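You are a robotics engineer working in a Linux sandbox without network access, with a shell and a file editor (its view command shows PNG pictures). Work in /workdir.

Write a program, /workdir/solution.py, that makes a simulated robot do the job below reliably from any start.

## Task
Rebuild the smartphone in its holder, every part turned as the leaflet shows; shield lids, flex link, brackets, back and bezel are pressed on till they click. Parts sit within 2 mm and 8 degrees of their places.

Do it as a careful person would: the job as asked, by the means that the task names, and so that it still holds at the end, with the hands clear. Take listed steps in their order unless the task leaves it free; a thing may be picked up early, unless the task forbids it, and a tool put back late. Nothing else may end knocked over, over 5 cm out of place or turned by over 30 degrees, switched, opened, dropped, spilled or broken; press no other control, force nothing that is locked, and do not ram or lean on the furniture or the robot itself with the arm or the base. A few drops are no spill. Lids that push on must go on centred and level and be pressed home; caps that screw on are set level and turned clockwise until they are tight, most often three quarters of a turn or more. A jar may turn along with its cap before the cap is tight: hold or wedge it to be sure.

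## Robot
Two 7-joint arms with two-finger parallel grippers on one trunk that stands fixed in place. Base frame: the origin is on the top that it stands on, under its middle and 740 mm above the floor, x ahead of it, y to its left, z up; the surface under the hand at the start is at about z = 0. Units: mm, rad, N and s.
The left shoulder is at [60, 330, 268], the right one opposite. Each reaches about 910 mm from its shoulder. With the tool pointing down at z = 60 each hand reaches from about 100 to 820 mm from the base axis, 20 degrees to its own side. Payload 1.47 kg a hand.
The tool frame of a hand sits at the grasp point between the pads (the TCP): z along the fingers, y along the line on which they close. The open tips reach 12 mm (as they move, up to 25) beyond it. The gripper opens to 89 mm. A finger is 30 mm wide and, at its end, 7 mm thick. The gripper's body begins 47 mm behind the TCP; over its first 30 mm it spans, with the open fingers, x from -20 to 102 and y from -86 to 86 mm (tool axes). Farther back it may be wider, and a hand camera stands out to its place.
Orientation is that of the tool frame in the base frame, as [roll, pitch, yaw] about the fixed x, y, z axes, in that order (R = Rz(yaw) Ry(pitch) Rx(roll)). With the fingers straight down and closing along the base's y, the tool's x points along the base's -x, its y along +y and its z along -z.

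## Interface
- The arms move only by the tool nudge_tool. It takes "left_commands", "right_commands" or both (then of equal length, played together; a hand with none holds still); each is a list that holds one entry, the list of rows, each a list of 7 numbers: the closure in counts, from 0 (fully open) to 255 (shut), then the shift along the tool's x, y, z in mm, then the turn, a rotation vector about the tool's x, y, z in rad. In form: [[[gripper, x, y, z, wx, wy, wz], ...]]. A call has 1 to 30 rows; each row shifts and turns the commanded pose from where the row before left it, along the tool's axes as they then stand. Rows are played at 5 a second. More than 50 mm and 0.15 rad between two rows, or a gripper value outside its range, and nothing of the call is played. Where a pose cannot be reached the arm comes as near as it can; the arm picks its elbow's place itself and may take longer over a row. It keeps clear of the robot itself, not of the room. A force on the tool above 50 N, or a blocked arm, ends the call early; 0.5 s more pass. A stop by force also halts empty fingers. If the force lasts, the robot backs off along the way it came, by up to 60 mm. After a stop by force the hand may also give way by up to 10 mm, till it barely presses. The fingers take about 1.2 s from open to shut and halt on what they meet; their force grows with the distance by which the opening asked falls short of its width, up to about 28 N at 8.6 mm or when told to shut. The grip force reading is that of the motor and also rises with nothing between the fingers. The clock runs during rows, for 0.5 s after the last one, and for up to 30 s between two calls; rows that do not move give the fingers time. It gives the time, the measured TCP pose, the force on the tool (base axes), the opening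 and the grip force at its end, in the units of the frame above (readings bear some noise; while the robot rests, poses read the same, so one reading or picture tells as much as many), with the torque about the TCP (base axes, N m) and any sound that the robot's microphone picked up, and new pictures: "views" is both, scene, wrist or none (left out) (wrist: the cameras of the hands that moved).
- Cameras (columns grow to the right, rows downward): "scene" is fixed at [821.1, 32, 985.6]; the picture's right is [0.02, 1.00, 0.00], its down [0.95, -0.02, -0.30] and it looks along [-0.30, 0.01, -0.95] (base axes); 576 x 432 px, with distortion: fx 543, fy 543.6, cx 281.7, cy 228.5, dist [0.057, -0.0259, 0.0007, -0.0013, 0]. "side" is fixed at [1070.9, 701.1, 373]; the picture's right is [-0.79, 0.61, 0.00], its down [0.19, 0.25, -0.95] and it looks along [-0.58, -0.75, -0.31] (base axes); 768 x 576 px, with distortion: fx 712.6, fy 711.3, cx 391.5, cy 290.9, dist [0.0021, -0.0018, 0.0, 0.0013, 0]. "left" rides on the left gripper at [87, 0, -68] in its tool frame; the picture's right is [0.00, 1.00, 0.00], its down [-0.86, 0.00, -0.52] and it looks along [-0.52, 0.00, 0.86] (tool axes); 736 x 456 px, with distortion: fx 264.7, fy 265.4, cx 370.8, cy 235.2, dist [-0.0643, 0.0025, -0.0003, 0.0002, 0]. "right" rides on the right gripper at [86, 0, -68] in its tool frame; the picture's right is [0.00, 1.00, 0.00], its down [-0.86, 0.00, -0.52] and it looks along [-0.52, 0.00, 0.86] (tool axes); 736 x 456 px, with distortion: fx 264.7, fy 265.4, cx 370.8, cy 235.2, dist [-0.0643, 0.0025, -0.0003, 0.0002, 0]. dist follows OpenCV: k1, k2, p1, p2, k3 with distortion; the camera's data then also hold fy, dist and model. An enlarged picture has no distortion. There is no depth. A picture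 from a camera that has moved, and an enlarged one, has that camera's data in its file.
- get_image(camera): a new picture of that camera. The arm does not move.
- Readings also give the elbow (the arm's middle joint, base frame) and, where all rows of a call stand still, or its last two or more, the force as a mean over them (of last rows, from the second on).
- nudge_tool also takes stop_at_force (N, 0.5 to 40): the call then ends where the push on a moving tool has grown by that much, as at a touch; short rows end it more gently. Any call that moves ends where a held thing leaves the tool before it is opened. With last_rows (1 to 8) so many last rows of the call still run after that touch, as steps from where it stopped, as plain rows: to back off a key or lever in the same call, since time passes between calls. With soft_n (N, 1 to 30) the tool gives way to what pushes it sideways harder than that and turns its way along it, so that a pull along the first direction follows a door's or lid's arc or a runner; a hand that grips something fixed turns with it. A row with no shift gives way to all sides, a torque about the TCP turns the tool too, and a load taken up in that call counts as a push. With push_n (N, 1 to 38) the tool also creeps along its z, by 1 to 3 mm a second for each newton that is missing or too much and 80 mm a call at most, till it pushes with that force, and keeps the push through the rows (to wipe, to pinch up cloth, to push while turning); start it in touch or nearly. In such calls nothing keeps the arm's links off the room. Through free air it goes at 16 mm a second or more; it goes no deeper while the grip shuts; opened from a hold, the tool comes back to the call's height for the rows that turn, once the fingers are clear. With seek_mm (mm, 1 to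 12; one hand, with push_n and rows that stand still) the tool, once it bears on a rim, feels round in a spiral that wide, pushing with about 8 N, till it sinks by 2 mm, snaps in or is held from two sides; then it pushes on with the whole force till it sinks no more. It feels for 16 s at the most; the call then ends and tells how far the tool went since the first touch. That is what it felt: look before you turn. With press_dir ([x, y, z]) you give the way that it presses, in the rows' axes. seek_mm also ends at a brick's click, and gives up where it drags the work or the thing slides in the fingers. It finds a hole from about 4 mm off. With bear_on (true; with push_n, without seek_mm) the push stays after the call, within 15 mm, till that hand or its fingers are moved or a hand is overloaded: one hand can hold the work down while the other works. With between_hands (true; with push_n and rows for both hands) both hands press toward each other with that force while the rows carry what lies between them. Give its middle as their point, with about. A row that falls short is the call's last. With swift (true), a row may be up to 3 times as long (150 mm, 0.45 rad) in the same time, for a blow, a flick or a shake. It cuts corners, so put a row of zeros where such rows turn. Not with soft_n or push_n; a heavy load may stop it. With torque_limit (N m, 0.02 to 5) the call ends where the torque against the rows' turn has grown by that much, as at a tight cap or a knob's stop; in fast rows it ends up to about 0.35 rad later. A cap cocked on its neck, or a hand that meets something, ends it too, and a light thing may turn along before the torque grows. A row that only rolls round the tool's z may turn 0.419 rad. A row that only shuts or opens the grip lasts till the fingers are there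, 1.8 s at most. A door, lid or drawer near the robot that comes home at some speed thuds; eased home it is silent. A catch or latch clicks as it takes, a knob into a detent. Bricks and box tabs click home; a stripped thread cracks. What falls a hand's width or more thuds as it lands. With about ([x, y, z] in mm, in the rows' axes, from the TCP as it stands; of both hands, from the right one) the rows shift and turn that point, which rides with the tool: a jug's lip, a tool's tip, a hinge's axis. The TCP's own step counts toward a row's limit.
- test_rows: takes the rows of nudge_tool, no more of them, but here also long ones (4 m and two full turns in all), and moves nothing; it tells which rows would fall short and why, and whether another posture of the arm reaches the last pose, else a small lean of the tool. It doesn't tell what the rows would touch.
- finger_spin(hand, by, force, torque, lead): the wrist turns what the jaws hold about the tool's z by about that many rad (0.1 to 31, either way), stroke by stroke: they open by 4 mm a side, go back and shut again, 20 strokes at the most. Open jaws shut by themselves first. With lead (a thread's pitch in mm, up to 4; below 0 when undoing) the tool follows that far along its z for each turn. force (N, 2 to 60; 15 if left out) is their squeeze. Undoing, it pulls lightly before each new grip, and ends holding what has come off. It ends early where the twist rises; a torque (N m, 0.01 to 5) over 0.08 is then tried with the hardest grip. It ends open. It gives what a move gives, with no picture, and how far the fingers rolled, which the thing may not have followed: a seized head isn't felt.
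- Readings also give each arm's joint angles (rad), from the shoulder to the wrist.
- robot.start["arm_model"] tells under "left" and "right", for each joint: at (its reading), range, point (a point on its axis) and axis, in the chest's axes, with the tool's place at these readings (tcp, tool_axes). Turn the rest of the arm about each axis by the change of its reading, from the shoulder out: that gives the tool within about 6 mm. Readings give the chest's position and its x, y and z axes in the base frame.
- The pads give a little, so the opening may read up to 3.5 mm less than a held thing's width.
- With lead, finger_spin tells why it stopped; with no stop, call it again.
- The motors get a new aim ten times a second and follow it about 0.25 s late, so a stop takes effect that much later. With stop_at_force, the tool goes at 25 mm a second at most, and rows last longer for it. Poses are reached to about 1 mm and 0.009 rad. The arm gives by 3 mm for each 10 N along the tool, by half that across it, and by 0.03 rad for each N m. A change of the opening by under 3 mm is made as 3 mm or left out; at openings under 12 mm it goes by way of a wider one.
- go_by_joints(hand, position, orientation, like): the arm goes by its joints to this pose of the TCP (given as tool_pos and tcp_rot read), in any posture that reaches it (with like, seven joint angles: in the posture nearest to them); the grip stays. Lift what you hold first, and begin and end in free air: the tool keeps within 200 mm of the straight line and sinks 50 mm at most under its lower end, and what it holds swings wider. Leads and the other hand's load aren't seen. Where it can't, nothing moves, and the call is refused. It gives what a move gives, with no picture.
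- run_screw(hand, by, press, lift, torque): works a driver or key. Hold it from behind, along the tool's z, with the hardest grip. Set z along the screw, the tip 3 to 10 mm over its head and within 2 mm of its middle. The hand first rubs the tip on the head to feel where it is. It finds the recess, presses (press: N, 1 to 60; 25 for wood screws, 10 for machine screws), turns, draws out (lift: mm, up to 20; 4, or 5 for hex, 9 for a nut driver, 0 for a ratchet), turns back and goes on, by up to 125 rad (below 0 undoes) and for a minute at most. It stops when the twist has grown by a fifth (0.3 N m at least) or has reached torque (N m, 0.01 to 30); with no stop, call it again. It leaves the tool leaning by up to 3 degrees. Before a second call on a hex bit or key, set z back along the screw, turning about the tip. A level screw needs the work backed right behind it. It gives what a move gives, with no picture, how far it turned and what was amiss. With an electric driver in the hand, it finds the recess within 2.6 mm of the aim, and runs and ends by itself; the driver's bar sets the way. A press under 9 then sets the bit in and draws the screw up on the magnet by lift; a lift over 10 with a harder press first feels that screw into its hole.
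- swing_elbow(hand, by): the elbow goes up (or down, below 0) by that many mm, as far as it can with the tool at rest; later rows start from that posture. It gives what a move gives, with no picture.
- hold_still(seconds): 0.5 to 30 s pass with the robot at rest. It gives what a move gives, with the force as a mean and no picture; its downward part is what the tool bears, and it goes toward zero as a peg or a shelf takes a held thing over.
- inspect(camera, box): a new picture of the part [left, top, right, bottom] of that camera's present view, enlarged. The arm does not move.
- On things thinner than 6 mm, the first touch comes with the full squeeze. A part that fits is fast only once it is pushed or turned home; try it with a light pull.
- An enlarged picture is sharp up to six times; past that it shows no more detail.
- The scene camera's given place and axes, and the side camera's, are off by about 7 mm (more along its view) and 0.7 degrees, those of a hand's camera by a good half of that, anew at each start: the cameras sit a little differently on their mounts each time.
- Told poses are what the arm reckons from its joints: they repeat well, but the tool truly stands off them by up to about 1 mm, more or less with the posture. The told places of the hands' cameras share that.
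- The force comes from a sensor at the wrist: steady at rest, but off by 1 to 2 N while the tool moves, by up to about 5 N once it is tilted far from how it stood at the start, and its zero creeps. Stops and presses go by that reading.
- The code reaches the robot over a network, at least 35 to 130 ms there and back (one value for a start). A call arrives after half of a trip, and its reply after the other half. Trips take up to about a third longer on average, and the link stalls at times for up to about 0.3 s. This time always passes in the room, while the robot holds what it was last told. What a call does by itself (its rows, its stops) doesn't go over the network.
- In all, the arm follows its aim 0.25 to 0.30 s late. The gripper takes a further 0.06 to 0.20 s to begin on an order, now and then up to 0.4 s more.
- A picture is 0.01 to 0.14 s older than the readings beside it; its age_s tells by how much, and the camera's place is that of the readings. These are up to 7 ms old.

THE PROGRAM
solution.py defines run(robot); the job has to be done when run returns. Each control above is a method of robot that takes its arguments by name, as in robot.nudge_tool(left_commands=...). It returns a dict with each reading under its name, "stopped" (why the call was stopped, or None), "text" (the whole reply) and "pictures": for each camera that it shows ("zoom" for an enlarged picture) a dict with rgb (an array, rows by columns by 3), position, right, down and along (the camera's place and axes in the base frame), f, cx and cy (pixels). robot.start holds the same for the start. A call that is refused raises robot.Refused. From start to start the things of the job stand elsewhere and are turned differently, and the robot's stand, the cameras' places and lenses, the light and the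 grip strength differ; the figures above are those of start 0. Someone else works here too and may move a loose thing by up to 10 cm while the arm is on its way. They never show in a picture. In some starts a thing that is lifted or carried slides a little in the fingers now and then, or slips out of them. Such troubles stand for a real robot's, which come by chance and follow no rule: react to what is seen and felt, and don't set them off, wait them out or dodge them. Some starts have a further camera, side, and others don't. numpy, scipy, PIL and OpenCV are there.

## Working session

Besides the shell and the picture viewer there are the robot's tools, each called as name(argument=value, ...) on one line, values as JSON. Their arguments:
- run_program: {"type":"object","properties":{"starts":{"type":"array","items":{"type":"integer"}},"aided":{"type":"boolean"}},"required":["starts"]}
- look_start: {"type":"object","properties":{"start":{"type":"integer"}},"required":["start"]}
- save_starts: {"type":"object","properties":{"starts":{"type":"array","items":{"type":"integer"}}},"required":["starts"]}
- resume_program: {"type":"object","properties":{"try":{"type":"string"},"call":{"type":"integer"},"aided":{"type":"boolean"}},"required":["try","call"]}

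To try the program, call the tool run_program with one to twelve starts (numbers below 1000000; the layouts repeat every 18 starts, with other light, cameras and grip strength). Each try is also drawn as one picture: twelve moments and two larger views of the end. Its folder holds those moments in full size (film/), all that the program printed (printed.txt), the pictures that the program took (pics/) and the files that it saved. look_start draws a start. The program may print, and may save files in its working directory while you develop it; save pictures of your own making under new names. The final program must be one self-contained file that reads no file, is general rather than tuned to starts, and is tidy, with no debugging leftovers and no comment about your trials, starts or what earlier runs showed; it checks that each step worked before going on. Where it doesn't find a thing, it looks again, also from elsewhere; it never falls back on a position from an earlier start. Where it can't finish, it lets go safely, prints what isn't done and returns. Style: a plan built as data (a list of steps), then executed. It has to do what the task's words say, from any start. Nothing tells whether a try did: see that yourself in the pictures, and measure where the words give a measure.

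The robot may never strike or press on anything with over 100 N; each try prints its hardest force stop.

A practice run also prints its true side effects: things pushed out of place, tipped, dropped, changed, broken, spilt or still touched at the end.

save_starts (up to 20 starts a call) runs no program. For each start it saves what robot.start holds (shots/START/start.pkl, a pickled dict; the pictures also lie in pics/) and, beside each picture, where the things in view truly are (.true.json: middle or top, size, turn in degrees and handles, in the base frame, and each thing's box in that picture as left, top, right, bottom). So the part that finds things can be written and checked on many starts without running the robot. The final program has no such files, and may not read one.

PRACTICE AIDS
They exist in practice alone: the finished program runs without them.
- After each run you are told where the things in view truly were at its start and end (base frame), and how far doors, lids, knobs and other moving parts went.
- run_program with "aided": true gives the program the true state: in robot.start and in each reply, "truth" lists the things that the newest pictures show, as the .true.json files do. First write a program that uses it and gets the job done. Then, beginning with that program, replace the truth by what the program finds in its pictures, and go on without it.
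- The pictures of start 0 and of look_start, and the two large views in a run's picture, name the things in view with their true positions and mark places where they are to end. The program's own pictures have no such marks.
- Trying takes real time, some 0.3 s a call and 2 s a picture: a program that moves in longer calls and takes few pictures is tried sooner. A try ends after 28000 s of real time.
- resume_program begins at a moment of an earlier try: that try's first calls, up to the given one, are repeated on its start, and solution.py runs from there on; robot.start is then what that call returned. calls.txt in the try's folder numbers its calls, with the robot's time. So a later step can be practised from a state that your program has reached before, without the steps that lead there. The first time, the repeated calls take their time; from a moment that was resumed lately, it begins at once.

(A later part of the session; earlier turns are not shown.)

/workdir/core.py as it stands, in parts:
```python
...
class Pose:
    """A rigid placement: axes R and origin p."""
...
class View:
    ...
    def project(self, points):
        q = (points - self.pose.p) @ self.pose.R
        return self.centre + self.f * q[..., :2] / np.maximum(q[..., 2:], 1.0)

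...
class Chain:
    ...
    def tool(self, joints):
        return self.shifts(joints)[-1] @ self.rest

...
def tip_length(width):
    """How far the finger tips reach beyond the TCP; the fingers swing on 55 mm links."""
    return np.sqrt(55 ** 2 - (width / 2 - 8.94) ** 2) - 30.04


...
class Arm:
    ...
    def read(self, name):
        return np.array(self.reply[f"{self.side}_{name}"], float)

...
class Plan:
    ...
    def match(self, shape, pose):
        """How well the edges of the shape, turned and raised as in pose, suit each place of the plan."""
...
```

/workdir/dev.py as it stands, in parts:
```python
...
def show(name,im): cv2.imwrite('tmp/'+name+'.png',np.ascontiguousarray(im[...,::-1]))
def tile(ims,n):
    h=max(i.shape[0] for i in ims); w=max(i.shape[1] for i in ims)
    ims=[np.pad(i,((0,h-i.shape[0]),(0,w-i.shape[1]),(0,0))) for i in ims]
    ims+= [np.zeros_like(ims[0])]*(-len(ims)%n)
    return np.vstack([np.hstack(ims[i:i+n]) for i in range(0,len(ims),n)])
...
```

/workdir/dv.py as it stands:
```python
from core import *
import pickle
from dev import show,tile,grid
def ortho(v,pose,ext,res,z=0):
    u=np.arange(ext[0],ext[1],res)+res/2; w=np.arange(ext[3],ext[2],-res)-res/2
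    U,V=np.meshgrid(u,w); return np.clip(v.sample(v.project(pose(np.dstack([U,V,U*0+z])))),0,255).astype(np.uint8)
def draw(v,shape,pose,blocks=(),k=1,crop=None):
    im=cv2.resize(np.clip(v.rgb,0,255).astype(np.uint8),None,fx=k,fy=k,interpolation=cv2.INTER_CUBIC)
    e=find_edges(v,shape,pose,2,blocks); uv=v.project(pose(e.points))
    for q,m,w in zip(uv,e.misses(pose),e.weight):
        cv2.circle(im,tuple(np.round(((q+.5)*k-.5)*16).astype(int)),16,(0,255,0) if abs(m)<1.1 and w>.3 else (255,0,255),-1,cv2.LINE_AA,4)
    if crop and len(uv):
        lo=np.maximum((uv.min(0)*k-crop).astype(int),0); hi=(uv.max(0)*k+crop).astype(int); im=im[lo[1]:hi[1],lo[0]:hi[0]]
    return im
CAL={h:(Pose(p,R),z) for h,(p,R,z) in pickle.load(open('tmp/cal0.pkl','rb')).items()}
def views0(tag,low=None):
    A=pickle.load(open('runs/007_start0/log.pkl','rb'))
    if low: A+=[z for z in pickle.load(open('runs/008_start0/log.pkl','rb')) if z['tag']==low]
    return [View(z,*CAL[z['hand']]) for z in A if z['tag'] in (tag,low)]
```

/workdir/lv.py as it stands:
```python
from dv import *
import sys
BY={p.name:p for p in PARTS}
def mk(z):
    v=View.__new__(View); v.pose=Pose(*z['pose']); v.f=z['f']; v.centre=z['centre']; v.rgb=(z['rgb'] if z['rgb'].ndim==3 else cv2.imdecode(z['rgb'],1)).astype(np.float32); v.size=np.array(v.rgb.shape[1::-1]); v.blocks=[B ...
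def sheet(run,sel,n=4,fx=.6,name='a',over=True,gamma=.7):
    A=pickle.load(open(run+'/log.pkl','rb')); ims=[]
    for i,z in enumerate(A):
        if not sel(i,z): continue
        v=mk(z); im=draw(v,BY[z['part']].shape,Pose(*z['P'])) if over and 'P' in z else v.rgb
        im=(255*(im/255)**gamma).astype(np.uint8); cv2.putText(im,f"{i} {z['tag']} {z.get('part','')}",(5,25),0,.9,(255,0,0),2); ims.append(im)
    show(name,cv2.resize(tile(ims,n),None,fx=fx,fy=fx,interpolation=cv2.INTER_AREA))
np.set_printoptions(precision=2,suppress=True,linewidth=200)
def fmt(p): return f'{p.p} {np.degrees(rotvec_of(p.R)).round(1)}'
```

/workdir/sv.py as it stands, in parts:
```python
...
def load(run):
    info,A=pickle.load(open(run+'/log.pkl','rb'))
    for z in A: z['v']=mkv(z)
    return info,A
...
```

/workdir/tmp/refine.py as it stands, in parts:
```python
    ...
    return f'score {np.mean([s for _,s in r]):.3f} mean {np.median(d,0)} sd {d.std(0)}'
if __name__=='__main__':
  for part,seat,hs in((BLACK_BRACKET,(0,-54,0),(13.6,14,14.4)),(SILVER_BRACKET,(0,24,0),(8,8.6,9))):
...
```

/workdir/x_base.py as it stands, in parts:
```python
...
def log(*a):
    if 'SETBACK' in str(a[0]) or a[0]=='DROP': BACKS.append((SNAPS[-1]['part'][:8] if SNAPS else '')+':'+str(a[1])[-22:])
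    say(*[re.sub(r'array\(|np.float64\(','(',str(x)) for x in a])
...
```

```bash
cd /workdir && cat > tmp/v1.py <<'EOF'
from lv import *
def grasp_img(z,gamma=.7):
    v=mk(z); im=draw(v,BY[z['part']].shape,Pose(*z['P'])); im=np.ascontiguousarray((255*(np.clip(im,0,255)/255)**gamma).astype(np.uint8))
    G=Pose(*z['G']); w=z['w']
    for s in(-1,1):
        q=G([(x,s*(w/2+y),tip_length(w)) for x,y in((-16,0),(16,0),(16,9.5 if w else 5.7),(-16,9.5 if w else 5.7))]); cv2.polylines(im,[v.project(q).astype(np.int32)],True,(255,0,255),1)
    return im
if __name__=='__main__':
    ims=[]
    for a in sys.argv[1:]:
        r,*idx=a.split(':'); A=pickle.load(open(f'runs/{r}/log.pkl','rb'))
        for i in idx:
            z=A[int(i)]
            if z['tag']=='clutter': im=grasp_img(z)
            else:
                v=mk(z); im=draw(v,BY[z['part']].shape,Pose(*z['P'])) if 'P' in z and 'part' in z and z['tag']!='close' else v.rgb
                im=(255*(np.clip(im,0,255)/255)**.7).astype(np.uint8)
            im=np.ascontiguousarray(im); cv2.putText(im,f"{r[-7:]} {i} {z['tag']} {z.get('part','')}",(5,25),0,.8,(255,0,0),2); ims.append(im)
    n=2 if len(ims)<=4 else 3
    show('a',cv2.resize(tile(ims,n),None,fx=1 if n==2 else .72,fy=1 if n==2 else .72,interpolation=cv2.INTER_AREA))
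EOF
for s in 4 13 15 16 5 7; do echo "--- $s"; grep -c SETBACK runs/039_start$s/log.txt; grep -n "DROP" runs/039_start$s/log.txt | tail -2 | cut -c1-150; done; for s in 13 16 5 7; do echo "--- $s"; n=$(grep -n DROP runs/039_start$s/log.txt | tail -1 | cut -d: -f1); tail -n +$n runs/039_start$s/log.txt | head -11 | cut -c1-200; done
```

```text
--- 4
27
167:[84]DROP charging board 0.52 [ 61.85 -58.41  21.16]
475:[232]DROP antenna 0.91 [ -4.46 -23.12  20.19]
--- 13
26
42:[48]DROP earpiece 0.28 [-176.42  116.78   20.94]
126:[82]DROP wide camera 0.4 [-47.52  65.18  20.05]
--- 15
26
345:[140]DROP vibration unit 0.31 [178.09 -19.42  21.  ]
735:[249]DROP silver bracket 0.43 [74.59 21.8  23.78]
--- 16
18
213:[84]DROP charging board 0.56 [ 56.78 -58.    20.97]
--- 5
14
65:[53]DROP front camera 0.88 [38.84 61.13 20.24]
--- 7
20
184:[81]DROP charging board 0.61 [ 49.44 -58.06  20.82]
--- 13
[82]DROP wide camera 0.4 [-47.52  65.18  20.05]
SETBACK dropped for practice
== wide camera 411.8
[83] truth [411.0, -66.0, 7.0] tilt 0 yaw 31.0
comb [419.85 -47.62   4.16] [(([411., -67.,   5.]), 13, 0.79, (0.0)), (([410., -67.,   5.]), 15, 0.77, (0.0)), (([411., -66.,   6.]), 0, 0.65, (0.0)), (([411., -66.,   6.]), 0, 0.65, (0.0)), (([411., 
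[84][85][86]  close wide camera [410.8  -66.71   4.96] [('wide came', ([411.33, -65.77,   7.19]), 0, (0.82), (0.0))]
 choose right costs [21.73, 31.23, 20.76] 2.93 w 12 tool [ -0.   -10.5   26.58] [127.3 127.3   0. ] seat True lift 2.6 -inf tips False
[87][88]  refit [-0.07  0.07  0.  ] 0.83
  touch True 12.4 [-0.7 -0.3  2.9]
  above wanted 10.74
SETBACK the fingers met something
--- 16
[84]DROP charging board 0.56 [ 56.78 -58.    20.97]
SETBACK dropped for practice
== charging board 478.9
[85] truth [543.0, 226.0, 7.0] tilt 0 yaw 91.0
comb [542.91 206.92   4.35] [(([543., 226.,   9.]), 7, 0.86, (0.0)), (([543., 226.,   8.]), 11, 0.85, (0.0)), (([543., 226.,   8.]), 10, 0.85, (0.0)), (([544., 226.,   9.]), 0, 0.8, (0.0)), (([543., 2
[86][87][88]  close charging board [543.48 225.77   8.8 ] [('charging ', ([543.42, 226.09,   7.49]), 0, (0.82), (0.0))]
 choose left costs [23.28, 31.14, 22.31] 1.97 w 22 tool [ 0.    7.5  25.32] [ 127.3 -127.3   -0. ] seat True lift 1.8 -inf tips False
[89][90]  refit [ 0.39 -0.07 -0.  ] 0.97
  touch True 11.03 [1.2 0.9 3. ]
  above wanted 10.44
SETBACK the fingers met something
--- 5
[53]DROP front camera 0.88 [38.84 61.13 20.24]
SETBACK dropped for practice
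== front camera 315.1
[54] truth [584.0, 16.0, 9.0] tilt 90 yaw 73.0
comb [589.6   37.27   4.36] [(([583.,  15.,   7.]), 87, 1.0, 0.0), (([583.,  15.,   7.]), 93, 1.0, 0.0), (([585.,  17.,  19.]), 93, 1.0, 0.0), (([585.,  17.,  18.]), 86, 1.0, 0.0), (([587.,  21.,  35.
[55][56][57]  close front camera [587.24  20.58  35.1 ] [('front cam', ([583.3 ,  16.18,  20.05]), 89, (0.36), 0.0)]
[58][59][60]  close front camera [588.12  56.2   19.3 ] [('front cam', ([588.71,  56.69,  33.7 ]), 12, (0.21), (0.0))]
[61][62][63]  close front camera [591.    67.62  35.46] [('front cam', ([591.14,  67.91,  28.7 ]), 177, (0.46), 0.0)]
[64][65][66]  close front camera [582.55  14.54   7.37] [('front cam', ([584.16,  15.96,   9.41]), 89, (0.82), 0.0)]
 choose right costs [10.83, 18.28] 0.42 w 8 tool [ 0.03 23.61 13.27] [ 69.7 -69.8  68.9] seat False lift 0.0 0.0 tips True
[67][68]  refit [-0.71 -0.1   0.  ] 0.96
--- 7
[81]DROP charging board 0.61 [ 49.44 -58.06  20.82]
SETBACK dropped for practice
== charging board 487.0
[82] truth [544.0, 170.0, 7.0] tilt 0 yaw 89.0
comb [543.38 149.1    4.74] [(([544., 169.,   9.]), 11, 0.88, (0.0)), (([544., 169.,   9.]), 10, 0.87, (0.0)), (([544., 169.,  10.]), 8, 0.87, (0.0)), (([544., 169.,   9.]), 0, 0.76, (0.0)), (([544., 
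[83][84][85]  close charging board [543.91 169.39   9.07] [('charging ', ([543.61, 169.71,   7.78]), 1, (0.83), (0.0))]
 choose left costs [23.74, 30.18, 23.39] 1.97 w 22 tool [ 0.    7.5  25.32] [ 127.3 -127.3   -0. ] seat True lift 1.8 -inf tips False
[86][87]  refit [ 0.17  0.18 -0.  ] 0.92
  touch True 12.57 [-1.   0.7  2.4]
  above wanted 11.69
SETBACK the fingers met something
```

```bash
cd /workdir && python tmp/v1.py 039_start0:58 039_start13:87 039_start16:89 039_start5:67 039_start7:86 039_start0:54
```

```text
(no output)
```

View /workdir/tmp/a.png

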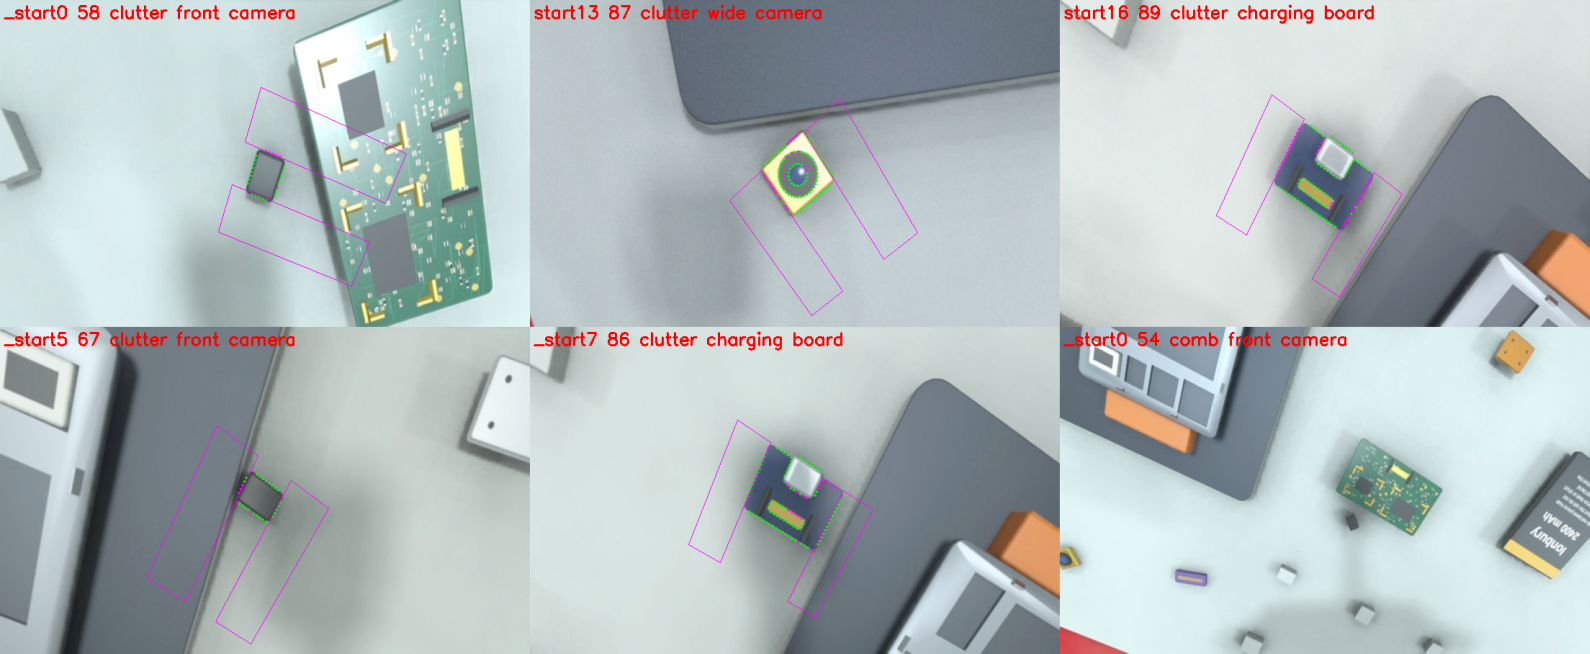

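```bash
cd /workdir && tail -n +475 runs/039_start4/log.txt | grep -v "^\[[0-9]*\]\(\[[0-9]*\]\)*comb\|survey" | sed -E 's/   frame \[[^]]*\] [-0-9.]+ [0-9.]+$//; s/ +/ /g' | grep -v '^\s*$' | head -64 | cut -c1-210; echo; grep -n "TEXT.*stopped" runs/039_start4/log.txt | grep -v "push grew\|touch" | head -8 | cut -c1-250
```

```text
[232]DROP antenna 0.91 [ -4.46 -23.12 20.19]
SETBACK dropped for practice
== antenna 1290.5
[233] truth [519.0, 92.0, 31.0] tilt 180 yaw 44.0
comb [507.84 95.96 4.26] [(([518., 92., 18.]), 169, 1.0, 0.0), (([519., 92., 34.]), 172, 0.84, 0.0), (([500., 122., 34.]), 174, 0.58, 0.0), (([500., 122., 33.]), 173, 0.58, 0.0), (([498., 124., 20.]), 174, 0.49
[234][235][236] close antenna [517.83 92.38 17.98] [('antenna', ([519.28, 91.97, 30.79]), 177, (0.57), 0.0)]
 on frame [-30.45 -19.54 5.18] [-165.5 69.8 2.4] 0.93
 choose left costs [7.2, 12.88] 0.43 w 20 tool [-10.65 0.11 -21.23] [ 2.4 -0.4 180. ] seat False lift 0.0 0.0 tips True
[237][238] refit [-0.01 0.11 0. ] 1.0
 above wanted 3.58
SETBACK the fingers met something
== antenna 1357.7
[239][240][241] close antenna [519.28 91.97 30.79] [('antenna', ([519.09, 92.04, 30.63]), 175, (0.59), (0.05))]
 on frame [-30.48 -19.57 5.21] [-164.6 69.8 5. ] 0.97
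 choose right costs [9.85, 14.74] 1.59 w 8 tool [ -1.39 -9.89 -21.03] [ -2.4 2.9 -90. ] seat False lift 0.0 0.0 tips True
[242][243] refit [-0.55 0.85 0. ] 0.98
 false touch 1.5 0.0
 above wanted 1.03
SETBACK the fingers met something
== antenna 1390.6
[244][245][246] close antenna [519.09 92.04 30.63] [('antenna', ([519.14, 91.98, 30.44]), 177, (0.49), (0.1))]
[248][249][250] close antenna [517.04 93.06 18.12] [('antenna', ([519.14, 91.89, 30.51]), 178, (0.59), (0.1))]
[251][252][253] close antenna [500.47 121.57 33.58] [('black bra', ([503.71, 123.9 , 23.44]), 19, (0.21), (0.0)), ('silver br', ([519.52, 123.01, 47.64]), 89, (0.15), (0.0))]
[254][255][256] close antenna [538.62 96.06 34.01] [('antenna', ([519.16, 91.93, 30.78]), 179, (0.59), (0.1))]
[258][259][260] close antenna [517.81 89.92 18.56] [('antenna', ([519.25, 91.89, 30.54]), 179, (0.52), (0.1))]
[261][262][263] close antenna [548.27 98.3 19.63] [('antenna', ([539. , 102.24, 33.84]), 43, (0.08), (0.0))]
[264][265][266] close antenna [500.95 122.35 35.97] [('black bra', ([502.29, 123.02, 50.4 ]), 40, (0.22), (0.0)), ('silver br', ([484.81, 155.75, 30.81]), 0, (0.17), (0.0)), ('antenna', ([516.47, 123.22, 36.61]
[267][268][269] close antenna [537.99 100.2 18.24] [('antenna', ([519.33, 92.08, 31.06]), 174, (0.6), (0.1))]
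[274][275][276] close antenna [519.31 92.21 32.55] [('antenna', ([519.33, 92.12, 30.38]), 178, (0.4), (0.1))]
[277][278][279] close antenna [500.26 121.48 34.31] [('black bra', ([505.28, 123.96, 29.42]), 17, (0.24), (0.0))]
[280][281][282] close antenna [538.17 95.8 34.11] [('antenna', ([519.45, 92. , 30.78]), 179, (0.57), (0.1))]
[283][284][285] close antenna [543.74 117.84 36.61] [('antenna', ([544.9 , 118.91, 40.84]), 0, (0.19), (0.0))]
[307][308][309] close antenna [516.85 92.83 18.07] [('antenna', ([519.32, 92. , 30.66]), 178, (0.59), (0.0))]
 on frame [-30.49 -19.47 5.24] [165.8 -70.1 -0.8] 0.89
 choose left costs [12.33, 16.55] 0.57 w 20 tool [ 11.3 0.1 -21.53] [ 0.3 0.5 -0. ] seat False lift 0.0 0.0 tips True
[310][311] refit [-0.13 -0.19 -0. ] 1.0
 above wanted 4.6
SETBACK the fingers met something
== antenna 1785.9
[312][313][314] close antenna [547.33 100.8 18.86] [('antenna', ([538.44, 101.8 , 29.56]), 0, (0.11), (0.0))]
[316][317][318] close antenna [517.16 92.85 18.1 ] [('antenna', ([519.2 , 92.02, 30.82]), 180, (0.59), (0.15000000000000002))]
[319][320][321] close antenna [500.4 121.59 33.62] [('black bra', ([503.53, 121.7 , 30.68]), 0, (0.25), (0.0)), ('silver br', ([483.6 , 157.57, 20.97]), 0, (0.22), (0.0))]
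[322][323][324] close antenna [538.78 95.71 32.9 ] [('antenna', ([519.27, 91.84, 30.81]), 179, (0.61), (0.15000000000000002))]
[325][326][327] close antenna [544.86 116.45 38.46] [('antenna', ([548.06, 101.25, 38.49]), 178, (0.17), (0.0))]
[329][330][331] close antenna [548.29 97.96 20.02] [('antenna', ([538.87, 97.4 , 32.68]), 41, (0.13), (0.0))]
[332][333][334] close antenna [517.72 90.05 18.5 ] [('antenna', ([519.33, 91.88, 30.8 ]), 178, (0.45), (0.15000000000000002))]
[335][336][337] close antenna [500.96 122.48 36.11] [('black bra', ([499.71, 122.57, 32.87]), 171, (0.21), (0.0)), ('silver br', ([483.1 , 157.52, 21.46]), 0, (0.2), (0.0))]
[338][339][340] close antenna [538.37 100.33 34.44] [('antenna', ([519.13, 91.83, 31. ]), 179, (0.62), (0.15000000000000002))]
[345][346][347] close antenna [519.41 92.13 33.93] [('antenna', ([519.33, 91.95, 30.93]), 179, (0.54), (0.15000000000000002))]
[348][349][350] close antenna [500.15 121.67 34.45] [('black bra', ([503.42, 122.11, 29.81]), 0, (0.29), (0.0)), ('silver br', ([490.16, 156.9 , 23.09]), 0, (0.16), (0.0))]
[351][352][353] close antenna [539.42 98.46 20.41] [('antenna', ([519.29, 91.88, 30.87]), 180, (0.62), (0.15000000000000002))]
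[375][376][377] close antenna [517.18 93.06 18.04] [('antenna', ([519.37, 92.04, 30.8 ]), 179, (0.59), (0.0))]
 on frame [-30.52 -19.49 5.27] [-165.1 69.5 1.7] 0.94
 choose left costs [15.16, 17.84] 0.57 w 20 tool [-12.05 -0.16 -21.2 ] [ -2.1 -0.6 -180. ] seat False lift 0.0 0.0 tips True
[378][379] refit [ 0.01 -0.05 0. ] 1.0
 above wanted 3.73
SETBACK the fingers met something
== antenna 2187.0
[380][381][382] close antenna [547.81 100.69 18.71] [('antenna', ([538.81, 98.16, 30.24]), 0, (0.31), (0.0))]
[384][385][386] close antenna [547.58 100.42 18.89] [('antenna', ([544.6 , 90.74, 33.46]), 174, (0.15), (0.0))]
[387][388][389] close antenna [516.98 92.95 18.09] [('antenna', ([519.4 , 91.87, 30.9 ]), 178, (0.48), (0.2))]
[390][391][392] close antenna [500.59 121.71 33.62] [('black bra', ([496.3 , 122.74, 30.63]), 0, (0.25), (0.0))]
[393][394][395] close antenna [537.35 97.81 18.66] [('antenna', ([519.25, 92. , 30.69]), 175, (0.6), (0.2))]
[397][398][399] close antenna [548.36 97.93 19.73] [('antenna', ([538.89, 97.59, 34.47]), 0, (0.15), (0.0))]

89:      TEXT 285.9 stopped in row 1 (right hand): the force on the tool passed its limit at 50 N (the readings are from after the stop); the commanded pose is now the measured one
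331:[183]      TEXT 998.5 stopped (left hand): the held thing left the tool; the commanded pose is now the measured one
910:[1025]      TEXT 5923.2 stopped in row 3 (left hand): the force on the tool passed its limit at 50 N (the readings are from after the stop); the commanded pose is now the measured one
923:[1033]      TEXT 5996.6 stopped in row 3 (left hand): the force on the tool passed its limit at 50 N (the readings are from after the stop); the commanded pose is now the measured one
976:[1059]      TEXT 6184.0 stopped in row 3 (left hand): the force on the tool passed its limit at 50 N (the readings are from after the stop); the commanded pose is now the measured one
```

```bash
cd /workdir && tail -n +735 runs/039_start15/log.txt | sed -E 's/   frame \[[^]]*\] [-0-9.]+ [0-9.]+$//; s/ +/ /g' | grep -v '^\s*$' | head -50 | cut -c1-230
```

```text
[249]DROP silver bracket 0.43 [74.59 21.8 23.78]
SETBACK dropped for practice
== silver bracket 1499.4
[250]comb [463.56 174.58 4.02] [(([475., 197., 8.]), 0, 0.95, (0.0)), (([475., 197., 10.]), 11, 0.91, (0.0)), (([475., 197., 8.]), 7, 0.9, (0.0)), (([473., 199., 8.]), 33, 0.85, (0.0)), (([477., 194., 7.]), 31, 0.79, (0.0))]
[251][252][253] close silver bracket [474.93 196.65 8.19] [('silver br', ([475.06, 195.74, 8.04]), 12, (0.69), (0.0))]
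 choose left costs [0.87] 0.87 w 59.4 tool [-2.91 7.67 16.12] [120.5 120.6 12.1] seat False lift 0.0 0.0 tips False
[254][255] refit [-1.44 1.46 -0. ] 0.78
 above wanted 2.03
SETBACK the fingers met something
== silver bracket 1539.8
[256][257][258] close silver bracket [475.06 195.74 8.04] [('silver br', ([474.67, 196.49, 9.33]), 7, (0.63), (0.05))]
 choose left costs [4.42, 5.86] 0.42 w 59.4 tool [ 1.91 -3.78 19.66] [ 122.6 -122.9 -4.3] seat False lift 0.0 0.0 tips False
[259][260] refit [-0.05 -0.27 0. ] 0.29
SETBACK it is no longer there
== silver bracket 1559.6
[261][262][263] close silver bracket [474.67 196.49 9.33] [('silver br', ([474.87, 196.73, 9.04]), 12, (0.72), (0.1))]
 choose left costs [4.79, 6.01] 0.79 w 59.4 tool [-2.95 6.37 15.98] [119.9 120.2 11.4] seat False lift 0.0 0.0 tips False
[264][265] refit [-0.02 0.57 -0. ] 0.8
 above wanted 1.19
SETBACK the fingers met something
== silver bracket 1589.0
[266][267][268] close silver bracket [474.87 196.73 9.04] [('silver br', ([474.62, 196.82, 8.91]), 0, (0.54), (0.15000000000000002))]
[269]comb [474.87 196.73 4.02] [(([474., 196., 10.]), 14, 0.96, (0.15000000000000002)), (([473., 198., 7.]), 11, 0.91, (0.15000000000000002)), (([473., 198., 8.]), 35, 0.91, (0.15000000000000002)), (([474., 196., 8.]), 0, 0.84, (0
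[270][271][272] close silver bracket [474.13 196.21 9.81] [('silver br', ([474.61, 196.73, 8.26]), 0, (0.55), (0.15000000000000002))]
[273][274][275] close silver bracket [501.82 110.94 36.21] [('silver br', ([536.3 , 99.7 , 32.91]), 12, (0.34), (0.0))]
[276]comb [474.87 196.73 4.02] [(([475., 195., 6.]), 17, 0.91, (0.15000000000000002)), (([474., 197., 7.]), 29, 0.89, (0.15000000000000002)), (([474., 198., 7.]), 34, 0.88, (0.15000000000000002)), (([476., 195., 6.]), 9, 0.83, (0.
[277][278][279] close silver bracket [474.89 194.97 5.95] [('silver br', ([474.45, 196.74, 8.71]), 13, (0.74), (0.15000000000000002))]
 choose left costs [8.88, 7.68] SHOVE [505.47 171.81 24.77] [172.6 51. 0. ] [496.78 185.25 24.77]
[280]SETBACK the fingers met something
== silver bracket 1686.2
[281][282][283] close silver bracket [474.45 196.74 8.71] [('silver br', ([473.1 , 199.35, 9.38]), 14, (0.58), (0.15000000000000002))]
[284]comb [474.45 196.74 4.02] [(([473., 199., 7.]), 28, 0.97, (0.15000000000000002)), (([472., 200., 6.]), 11, 0.91, (0.15000000000000002)), (([473., 198., 7.]), 31, 0.87, (0.15000000000000002)), (([472., 200., 6.]), 0, 0.87, (0.
[285][286][287] close silver bracket [472.69 198.79 6.84] [('silver br', ([472.67, 199.48, 8.58]), 15, (0.61), (0.15000000000000002))]
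[288][289][290] close silver bracket [421.88 162.31 6.44] [('silver br', ([421.98, 160.73, 6.57]), 0, (0.23), (0.0))]
[291][292][293] close silver bracket [501.87 112.06 36.46] [('silver br', ([485.58, 128.85, 34.67]), 80, (0.29), (0.0))]
[294][295][296] close silver bracket [549.51 102.69 34.68] [('silver br', ([550.65, 99.64, 33.01]), 0, (0.36), (0.0))]
[297]comb [474.45 196.74 4.02] [(([474., 196., 6.]), 33, 0.91, (0.15000000000000002)), (([473., 198., 4.]), 0, 0.88, (0.15000000000000002)), (([472., 199., 6.]), 19, 0.87, (0.15000000000000002)), (([472., 199., 6.]), 22, 0.86, (0.
[298][299][300] close silver bracket [474.02 196.07 5.95] [('silver br', ([472.36, 199.92, 8.48]), 14, (0.69), (0.15000000000000002))]
 choose left costs [10.06, 9.4] SHOVE [460.81 192.77 24.31] [157.2 -87.6 0. ] [474.42 201.19 24.31]
[301]SETBACK the fingers met something
== silver bracket 1798.4
[302][303][304] close silver bracket [472.36 199.92 8.48] [('silver br', ([472.62, 199.87, 8.7 ]), 15, (0.69), (0.15000000000000002))]
 choose left costs [9.73, 10.05] 0.65 w 59.4 tool [-2.97 0.43 16.38] [116.2 118. 4.3] seat False lift 0.0 0.0 tips False
[305][306] refit [ 0.21 0. -0. ] 0.78
 above wanted 1.27
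SETBACK the fingers met something
== silver bracket 1828.1
[307][308][309] close silver bracket [472.62 199.87 8.7 ] [('silver br', ([472.09, 200.69, 8.18]), 0, (0.56), (0.2))]
[310]comb [472.62 199.87 4.02] [(([473., 199., 7.]), 27, 0.97, (0.2)), (([472., 200., 7.]), 6, 0.91, (0.2)), (([473., 198., 7.]), 13, 0.9, (0.2)), (([473., 199., 7.]), 0, 0.88, (0.2)), (([472., 200., 7.]), 32, 0.85, (0.2))]
[311][312][313] close silver bracket [472.96 198.66 6.91] [('silver br', ([472.69, 199.29, 9.01]), 0, (0.59), (0.2))]
```

```bash
cd /workdir && python tmp/v1.py 039_start4:237:242:378 039_start15:252:253:254:255:260:280
```

```text
(no output)
```

View /workdir/tmp/a.png

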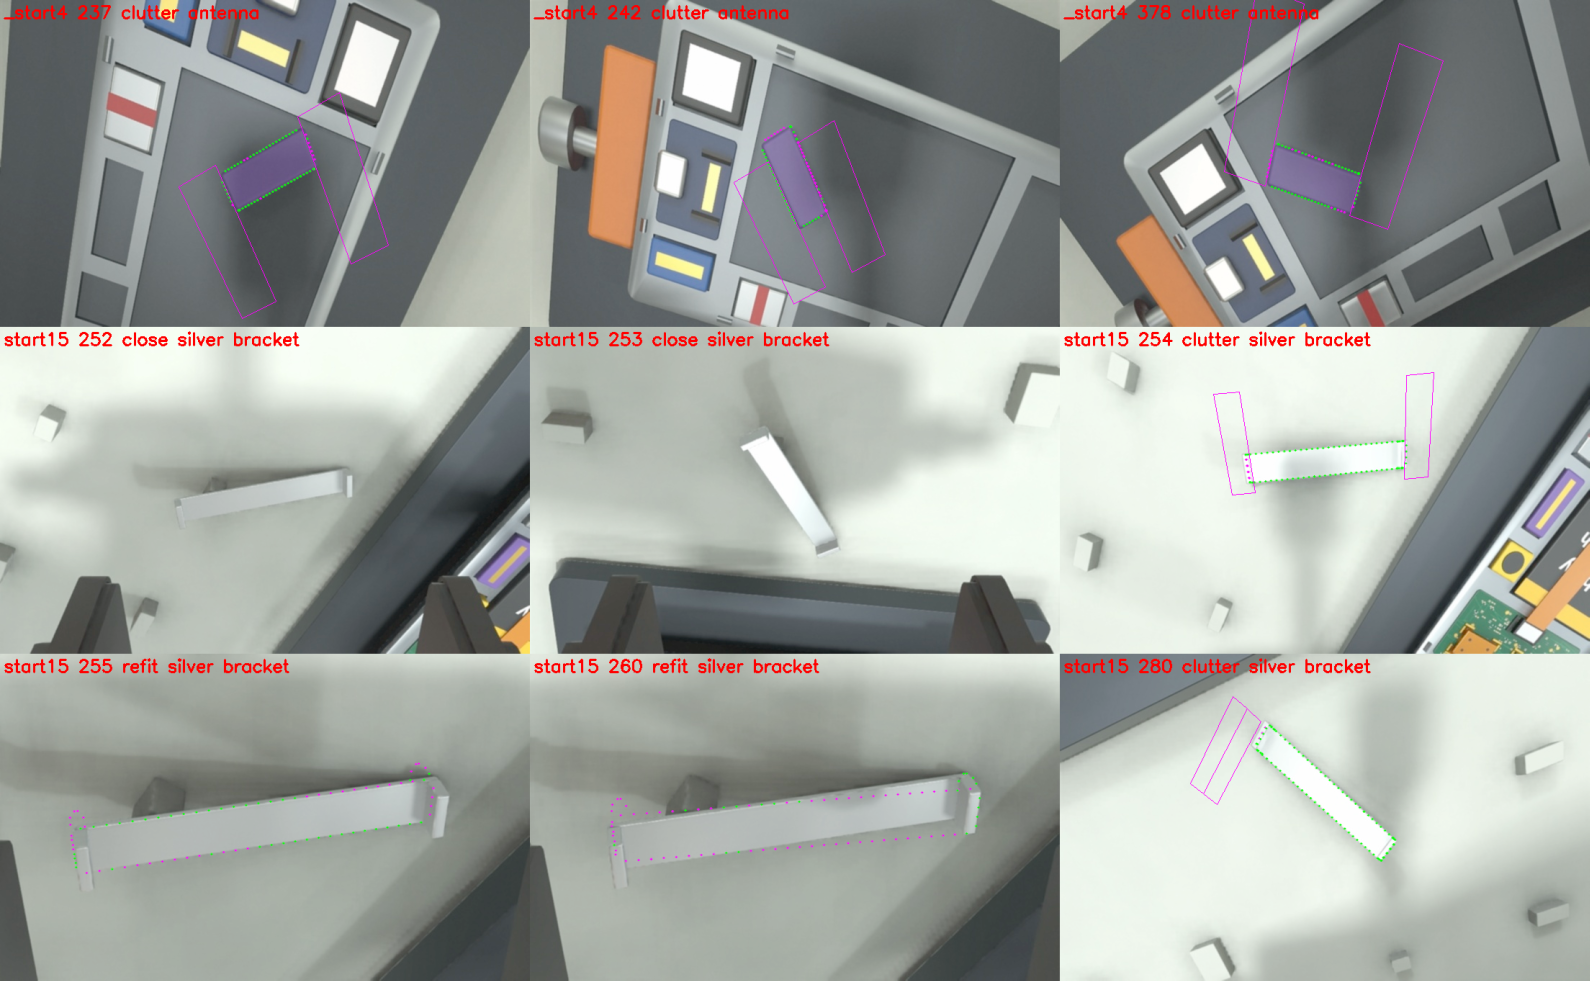

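```bash
cd /workdir && cat > ep.sh <<'EOF'
# ep.sh RUN: one line per part that needed more than one attempt
python - "$@" <<'PY'
import sys,re,glob
for pat in sys.argv[1:]:
  for r in sorted(glob.glob('runs/'+pat)):
    L=open(r+'/log.txt').read().split('\n'); eps=[]
    for n,l in enumerate(L):
        m=re.match(r'(?:\[\d+\])*== (.*) ([\d.]+)$',l)
        if m:
            if not eps or eps[-1][0]!=m[1]: eps.append([m[1],n+1,[]])
            eps[-1][2].append('|')
        elif eps:
            e=eps[-1][2]
            if 'SETBACK' in l and 'practice' not in l: e.append({'ers met something':'MET','no longer there':'GONE','fingers lost it':'LOST','not at its seat':'NOTSEAT','did not go home':'NOTHOME','out of the fingers':'SLIP','slid in the fingers':'SLID!'}.get(next((k for k in('ers met something','no longer there','fingers lost it','not at its seat','did not go home','out of the fingers','slid in the fingers') if k in l),''),l.split('SETBACK')[1][:40]))
            elif 'DROP' in l: e.append('drop')
            elif 'SHOVE' in l: e.append('shove')
            elif 'tips True' in l: e.append('tip')
            elif 'seat False' in l: e.append('rough')
            elif '  push ' in l: e.append('push')
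            elif 'SLID' in l: e.append('sag')
            elif 'swept' in l: e.append('swept')
            elif 'passed its limit' in l: e.append('F50')
            elif 'leant' in l: e.append('LEANT')
    print(r[5:],len(eps),'parts')
    for nm,n,e in eps:
        if len(e)>1: print('   ',nm,f'@{n}',' '.join(e[1:])[:170])
PY
EOF
sh ep.sh '039_*'
```

```text
039_start0 2 parts
    front camera @59 drop | tip MET | tip MET | tip MET | tip MET | tip MET | tip MET | tip MET | tip MET | tip MET | tip MET | tip MET | shove | shove | tip MET | shove | shove | tip MET | s
039_start10 19 parts
    earpiece @31 drop |
    main camera @158 drop |
    ringer @266 GONE | drop | tip swept |
    small shield lid @516  the right arm was stopped: stopped in r | tip |
    large shield lid @589 drop |
    back @799 drop | rough |
    bezel @864 LOST | drop |
039_start13 3 parts
    earpiece @32 drop | LOST |
    wide camera @116 drop | MET | MET | MET | MET | MET | MET | MET | MET | MET | rough MET | shove | MET | rough MET | MET | MET | rough MET | MET | rough MET | rough MET | rough MET | MET |
039_start14 19 parts
    earpiece @32 drop | tip swept |
    charging board @184 drop |
    headphone jack @224 rough |
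    ringer @264 MET | rough |
    antenna @356 rough |
    black bracket @690 drop |
    back @805 sag
    bezel @832 drop |
039_start15 17 parts
    earpiece @32 drop | tip LEANT LEANT LEANT LEANT LEANT swept |
    main camera @168 drop | shove |
    vibration unit @335 drop |
    silver bracket @726 drop | rough MET | rough GONE | rough MET | shove MET | shove MET | rough MET | GONE | shove MET | LEANT LEANT LEANT LEANT LEANT LEANT rough GONE | rough GONE | LEANT LEA
039_start16 5 parts
    charging board @203 drop | MET | MET | shove | rough MET | rough MET | MET | MET | shove | shove | MET | shove | MET | MET | MET | MET | shove | MET | shove | MET | rough MET | MET | MET | s
039_start17 19 parts
    earpiece @32 drop | GONE |
    charging board @181 drop |
    vibration unit @330 drop | tip MET | tip MET | tip MET | shove | tip MET | shove | rough |
    fingerprint sensor @450 drop | tip |
    large shield lid @642 drop | LOST | rough |
    black bracket @751 drop | MET | MET | shove |
    back @893 drop |
039_start3 19 parts
    headphone jack @177 drop |
    ringer @223 drop |
    antenna @303 rough GONE | rough MET | rough |
    fingerprint sensor @359 drop | MET |
    large shield lid @566 drop |
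    flex link @659 drop | LOST | shove | shove | shove | shove |
    bezel @861 tip swept |
039_start4 9 parts
    front camera @65 F50
    charging board @157 drop | rough MET | shove | rough MET | rough MET | rough MET | shove | shove | shove | rough MET | rough MET | rough MET | shove | rough MET | shove | shove | shove | sho
    headphone jack @321  the left arm was stopped: stopped (left | tip swept |
    antenna @455 rough | drop | tip MET | tip MET | tip MET | tip MET | tip MET | shove | tip MET | tip MET | tip MET | shove | tip MET | shove | tip LOST | shove | shove F50 F50 | shove 
039_start5 2 parts
    front camera @55 drop | tip MET | tip MET | tip MET | tip MET | tip MET | shove | tip MET | shove | tip MET | shove | shove | tip MET | shove | shove | shove | shove | tip MET | tip MET |
039_start6 19 parts
    wide camera @96 drop |
    black bracket @591 LOST |
    back @768 sag
039_start7 5 parts
    charging board @174 drop | MET | rough MET | MET | rough MET | MET | tip MET | tip GONE | MET | shove | rough MET | rough MET | rough MET | rough MET | rough MET | MET | shove | rough MET | 
```

```bash
cd /workdir && cat > l.sh <<'EOF'
# l.sh RUN FROM N
tail -n +$2 runs/$1/log.txt | sed -E 's/   frame \[[^]]*\] [-0-9.]+ [0-9.]+$//; s/ +/ /g; s/stopped \((left|right) hand\): the held thing left the tool.*/LEFT-TOOL/' | grep -v '^\s*\(\[[0-9]*\]\)*\s*$' | grep -v "${X:-zzzz}" | head -$3 | cut -c1-${W:-200}
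EOF
sh l.sh 039_start4 76 24; echo ------; sh l.sh 039_start15 44 18; echo -----; W=260 sh l.sh 039_start10 522 16; echo ----; sh l.sh 039_start6 591 12; echo ---; sh l.sh 039_start10 864 10
```

```text
[54] steer 0.42 [ 0. -0. -5.] [ 2. -1. 0.] 
 resight [-0.06 -0.34 0.01]
 steer 0.11 [-0. -0. -1.] [0. 0. 0.] 
 resight [-0.05 0.11 -0.04]
 steer 0.07 [-0. -0. 0.] [0. 0. 0.] 
 steered [ 0.05 -0.05 3.26] [-0.6 -0.9 -0.2]
 down [0.39 0.01 2.44] 0.41 2.4
 seen [ 0.24 -0.05 2.5 ] 0.27
 TEXT 285.9 stops so far: 1, the hardest at 50 N
 TEXT 285.9 stopped in row 1 (right hand): the force on the tool passed its limit at 50 N (the readings are from after the stop); the commanded pose is now the measured one
[56] seat front camera [ 0.05 0.32 -0.03] [ 0.1 0.1 -0. ] 0.32 0.83
== wide camera 292.0
[57] truth [374.0, 10.0, 7.0] tilt 0 yaw 92.0
[58] close wide camera [374.33 10.38 7.65] [('wide came', ([373.77, 10.72, 7.54]), 0, (0.95), (0.0))]
 choose right costs [0.0, -1.0] 2.93 w 12 tool [-10.5 0. 26.58] [180. -0. 0.] seat True lift 2.6 -inf tips False
[59][60] refit [0.36 0.04 0. ] 0.98
 touch True 0.14 [-1.1 -1. 2.6]
 depth error -0.43
[61] refit [-0.15 -0.03 0. ] 0.88
 shut 12.0 16.1 [-0.2 -0.2 0. ]
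 held [ 0.02 -0.1 0. ] [-0.17 0.15 -0.23] 0.86 12.0
[62] held [0.06 0.04 0. ] [0.47 0.11 0.16] 1.0 12.0
[64] steer 0.2 [ 0. -0. -5.] [1. 1. 0.] 
 resight [-0.05 -0.23 0.05]
------
== earpiece 276.3
[40] truth [375.0, 103.0, 7.0] tilt 180 yaw -92.0
comb [412.26 112.69 4.02] [(([426., 120., 35.]), 177, 0.98, 0.0), (([426., 120., 35.]), 177, 0.98, 0.0), (([373., 103., 5.]), 166, 0.92, 0.0), (([425., 121., 21.]), 168, 0.82, 0.0), (([425., 121., 21.
[41][42][43] close earpiece [426.2 119.56 34.75] [('earpiece', ([425.21, 107.68, 28.58]), 0, (0.43), (0.0)), ('black bra', ([425.29, 98.74, 29.28]), 37, (0.1), (0.0))]
[44][45][46] close earpiece [373.4 102.59 5.15] [('earpiece', ([374.78, 102.24, 5.94]), 178, (0.63), 0.0)]
 choose left costs [0.77] 0.45 w 12 tool [ 0.23 9.23 -21.77] [-1.9 1. 90. ] seat False lift 0.0 0.0 tips True
[47][48] refit [0.24 0.23 0. ] 0.77
 touch True 0.91 [-0.7 0.1 2.5]
 depth error -0.2
 shut 12.0 15.9 [ 0.2 -0.4 0. ]
 aside 9.73 [615.59 166.24 27.09] [ 72.5 -88.9 52.3] [19.72 95.99 0. ]
 TEXT 356.6 the left upper arm leant on something, up to 12 N
 TEXT 358.2 the left upper arm leant on something, up to 8 N
 TEXT 359.4 the left upper arm leant on something, up to 7 N
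 down True [-0.09 -0.14 2.81] [-0.5 0.1 3. ] [-0.12 1.01 0.03 1.44 1.11 1.49 -2.48]
 TEXT 360.7 the left upper arm leant on something, up to 15 N
 TEXT 362.4 the left upper arm leant on something, up to 19 N
 swept None
-----
 depth error -0.11
[221] refit [-0.35 -0.06 -0. ] 1.0
 shut 14.9 16.4 [0.3 0.4 0. ]
 held [-0.12 -0.02 0. ] [-0.66 -0.1 -0.19] 1.0 14.9
[222] TEXT 1166.0 stopped in row 1 (right hand): the held thing left the tool; the commanded pose is now the measured one
SETBACK the right arm was stopped: stopped in row 1 (right hand): the held thing left the tool; the commanded pose is now the measured one
== small shield lid 1169.0
[223] truth [618.0, -189.0, 10.0] tilt 90 yaw 89.0
comb [ 611.35 -189.72 5.01] [(([ 618., -190., 5.]), 84, 0.77, 0.25), (([ 618., -190., 5.]), 96, 0.77, 0.25), (([ 609., -131., 6.]), 177, 0.49, 0.0), (([ 609., -131., 6.]), 177, 0.48, 0.0), (([ 609., -125., 6.]), 0, 0.4, (0.0))]
[224][225][226] close small shield lid [ 618.11 -190.38 5.13] [('small shi', ([ 618.83, -189.56, 10.06]), 90, (0.81), 0.25)]
 choose right costs [0.42] 0.42 w 15 tool [-0.02 23.83 11.51] [ 69.3 -69.3 69.3] seat False lift 0.0 0.0 tips True
[227][228] refit [-0.26 0.22 -0. ] 1.0
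 touch True 0.6 [-0.4 0.2 2.5]
 depth error -0.2
 shut 14.9 16.3 [0.3 0.1 0. ]
 aside 2.57 [ 615.84 -317.72 28.07] [ 85.4 -80.7 61.6] [-0. 0. 0.]
----
== black bracket 1128.0
[208][209] close black bracket [399.28 140.01 16.15] [('black bra', ([399.95, 139.96, 16.19]), 0, (0.87), (0.0))]
 choose left costs [0.0, -4.0] 0.89 w 59.4 tool [ 0. 4.5 22.79] [127.3 127.3 0. ] seat True lift 0.2 -inf tips False
[210][211] refit [-0.2 0.12 0. ] 0.84
 touch True -0.05 [-1.4 1. 3.1]
 depth error -0.43
[212] refit [0.18 0.03 0. ] 0.85
 shut 58.2 1.0 [-1.9 1.2 4.7]
SETBACK the fingers lost it
== black bracket 1157.4
[213][214][215] close black bracket [399.95 139.96 16.19] [('black bra', ([400.19, 140.27, 16.36]), 0, (0.87), (0.05))]
 choose left costs [4.0, 3.58, 0.0] 0.89 w 59.4 tool [ 0. 4.5 22.79] [127.3 127.3 0. ] seat True lift 0.2 -inf tips False
---
== bezel 1839.6
[315][316] close bezel [595.84 329.46 14.71] [('bezel', ([595.26, 329.06, 14.56]), 0, (0.62), (0.0))]
[317] close bezel [595.84 329.46 14.71] [('bezel', ([595.35, 329.02, 14.7 ]), 0, (0.73), (0.0))]
 choose left costs [0.0, -1.0] 1.9 w 17 tool [ 0. 0. 24.46] [ 0. 180. 0.] seat True lift 1.9 -inf tips False
[318][319] refit [ 0.26 0.32 -0. ] 0.93
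 touch True 0.27 [-1.9 -0.3 1.8]
 depth error -0.05
[320] refit [-0.16 -0.06 0. ] 0.94
 shut 15.1 1.5 [-2.7 -0.9 0.6]
SETBACK the fingers lost it
```

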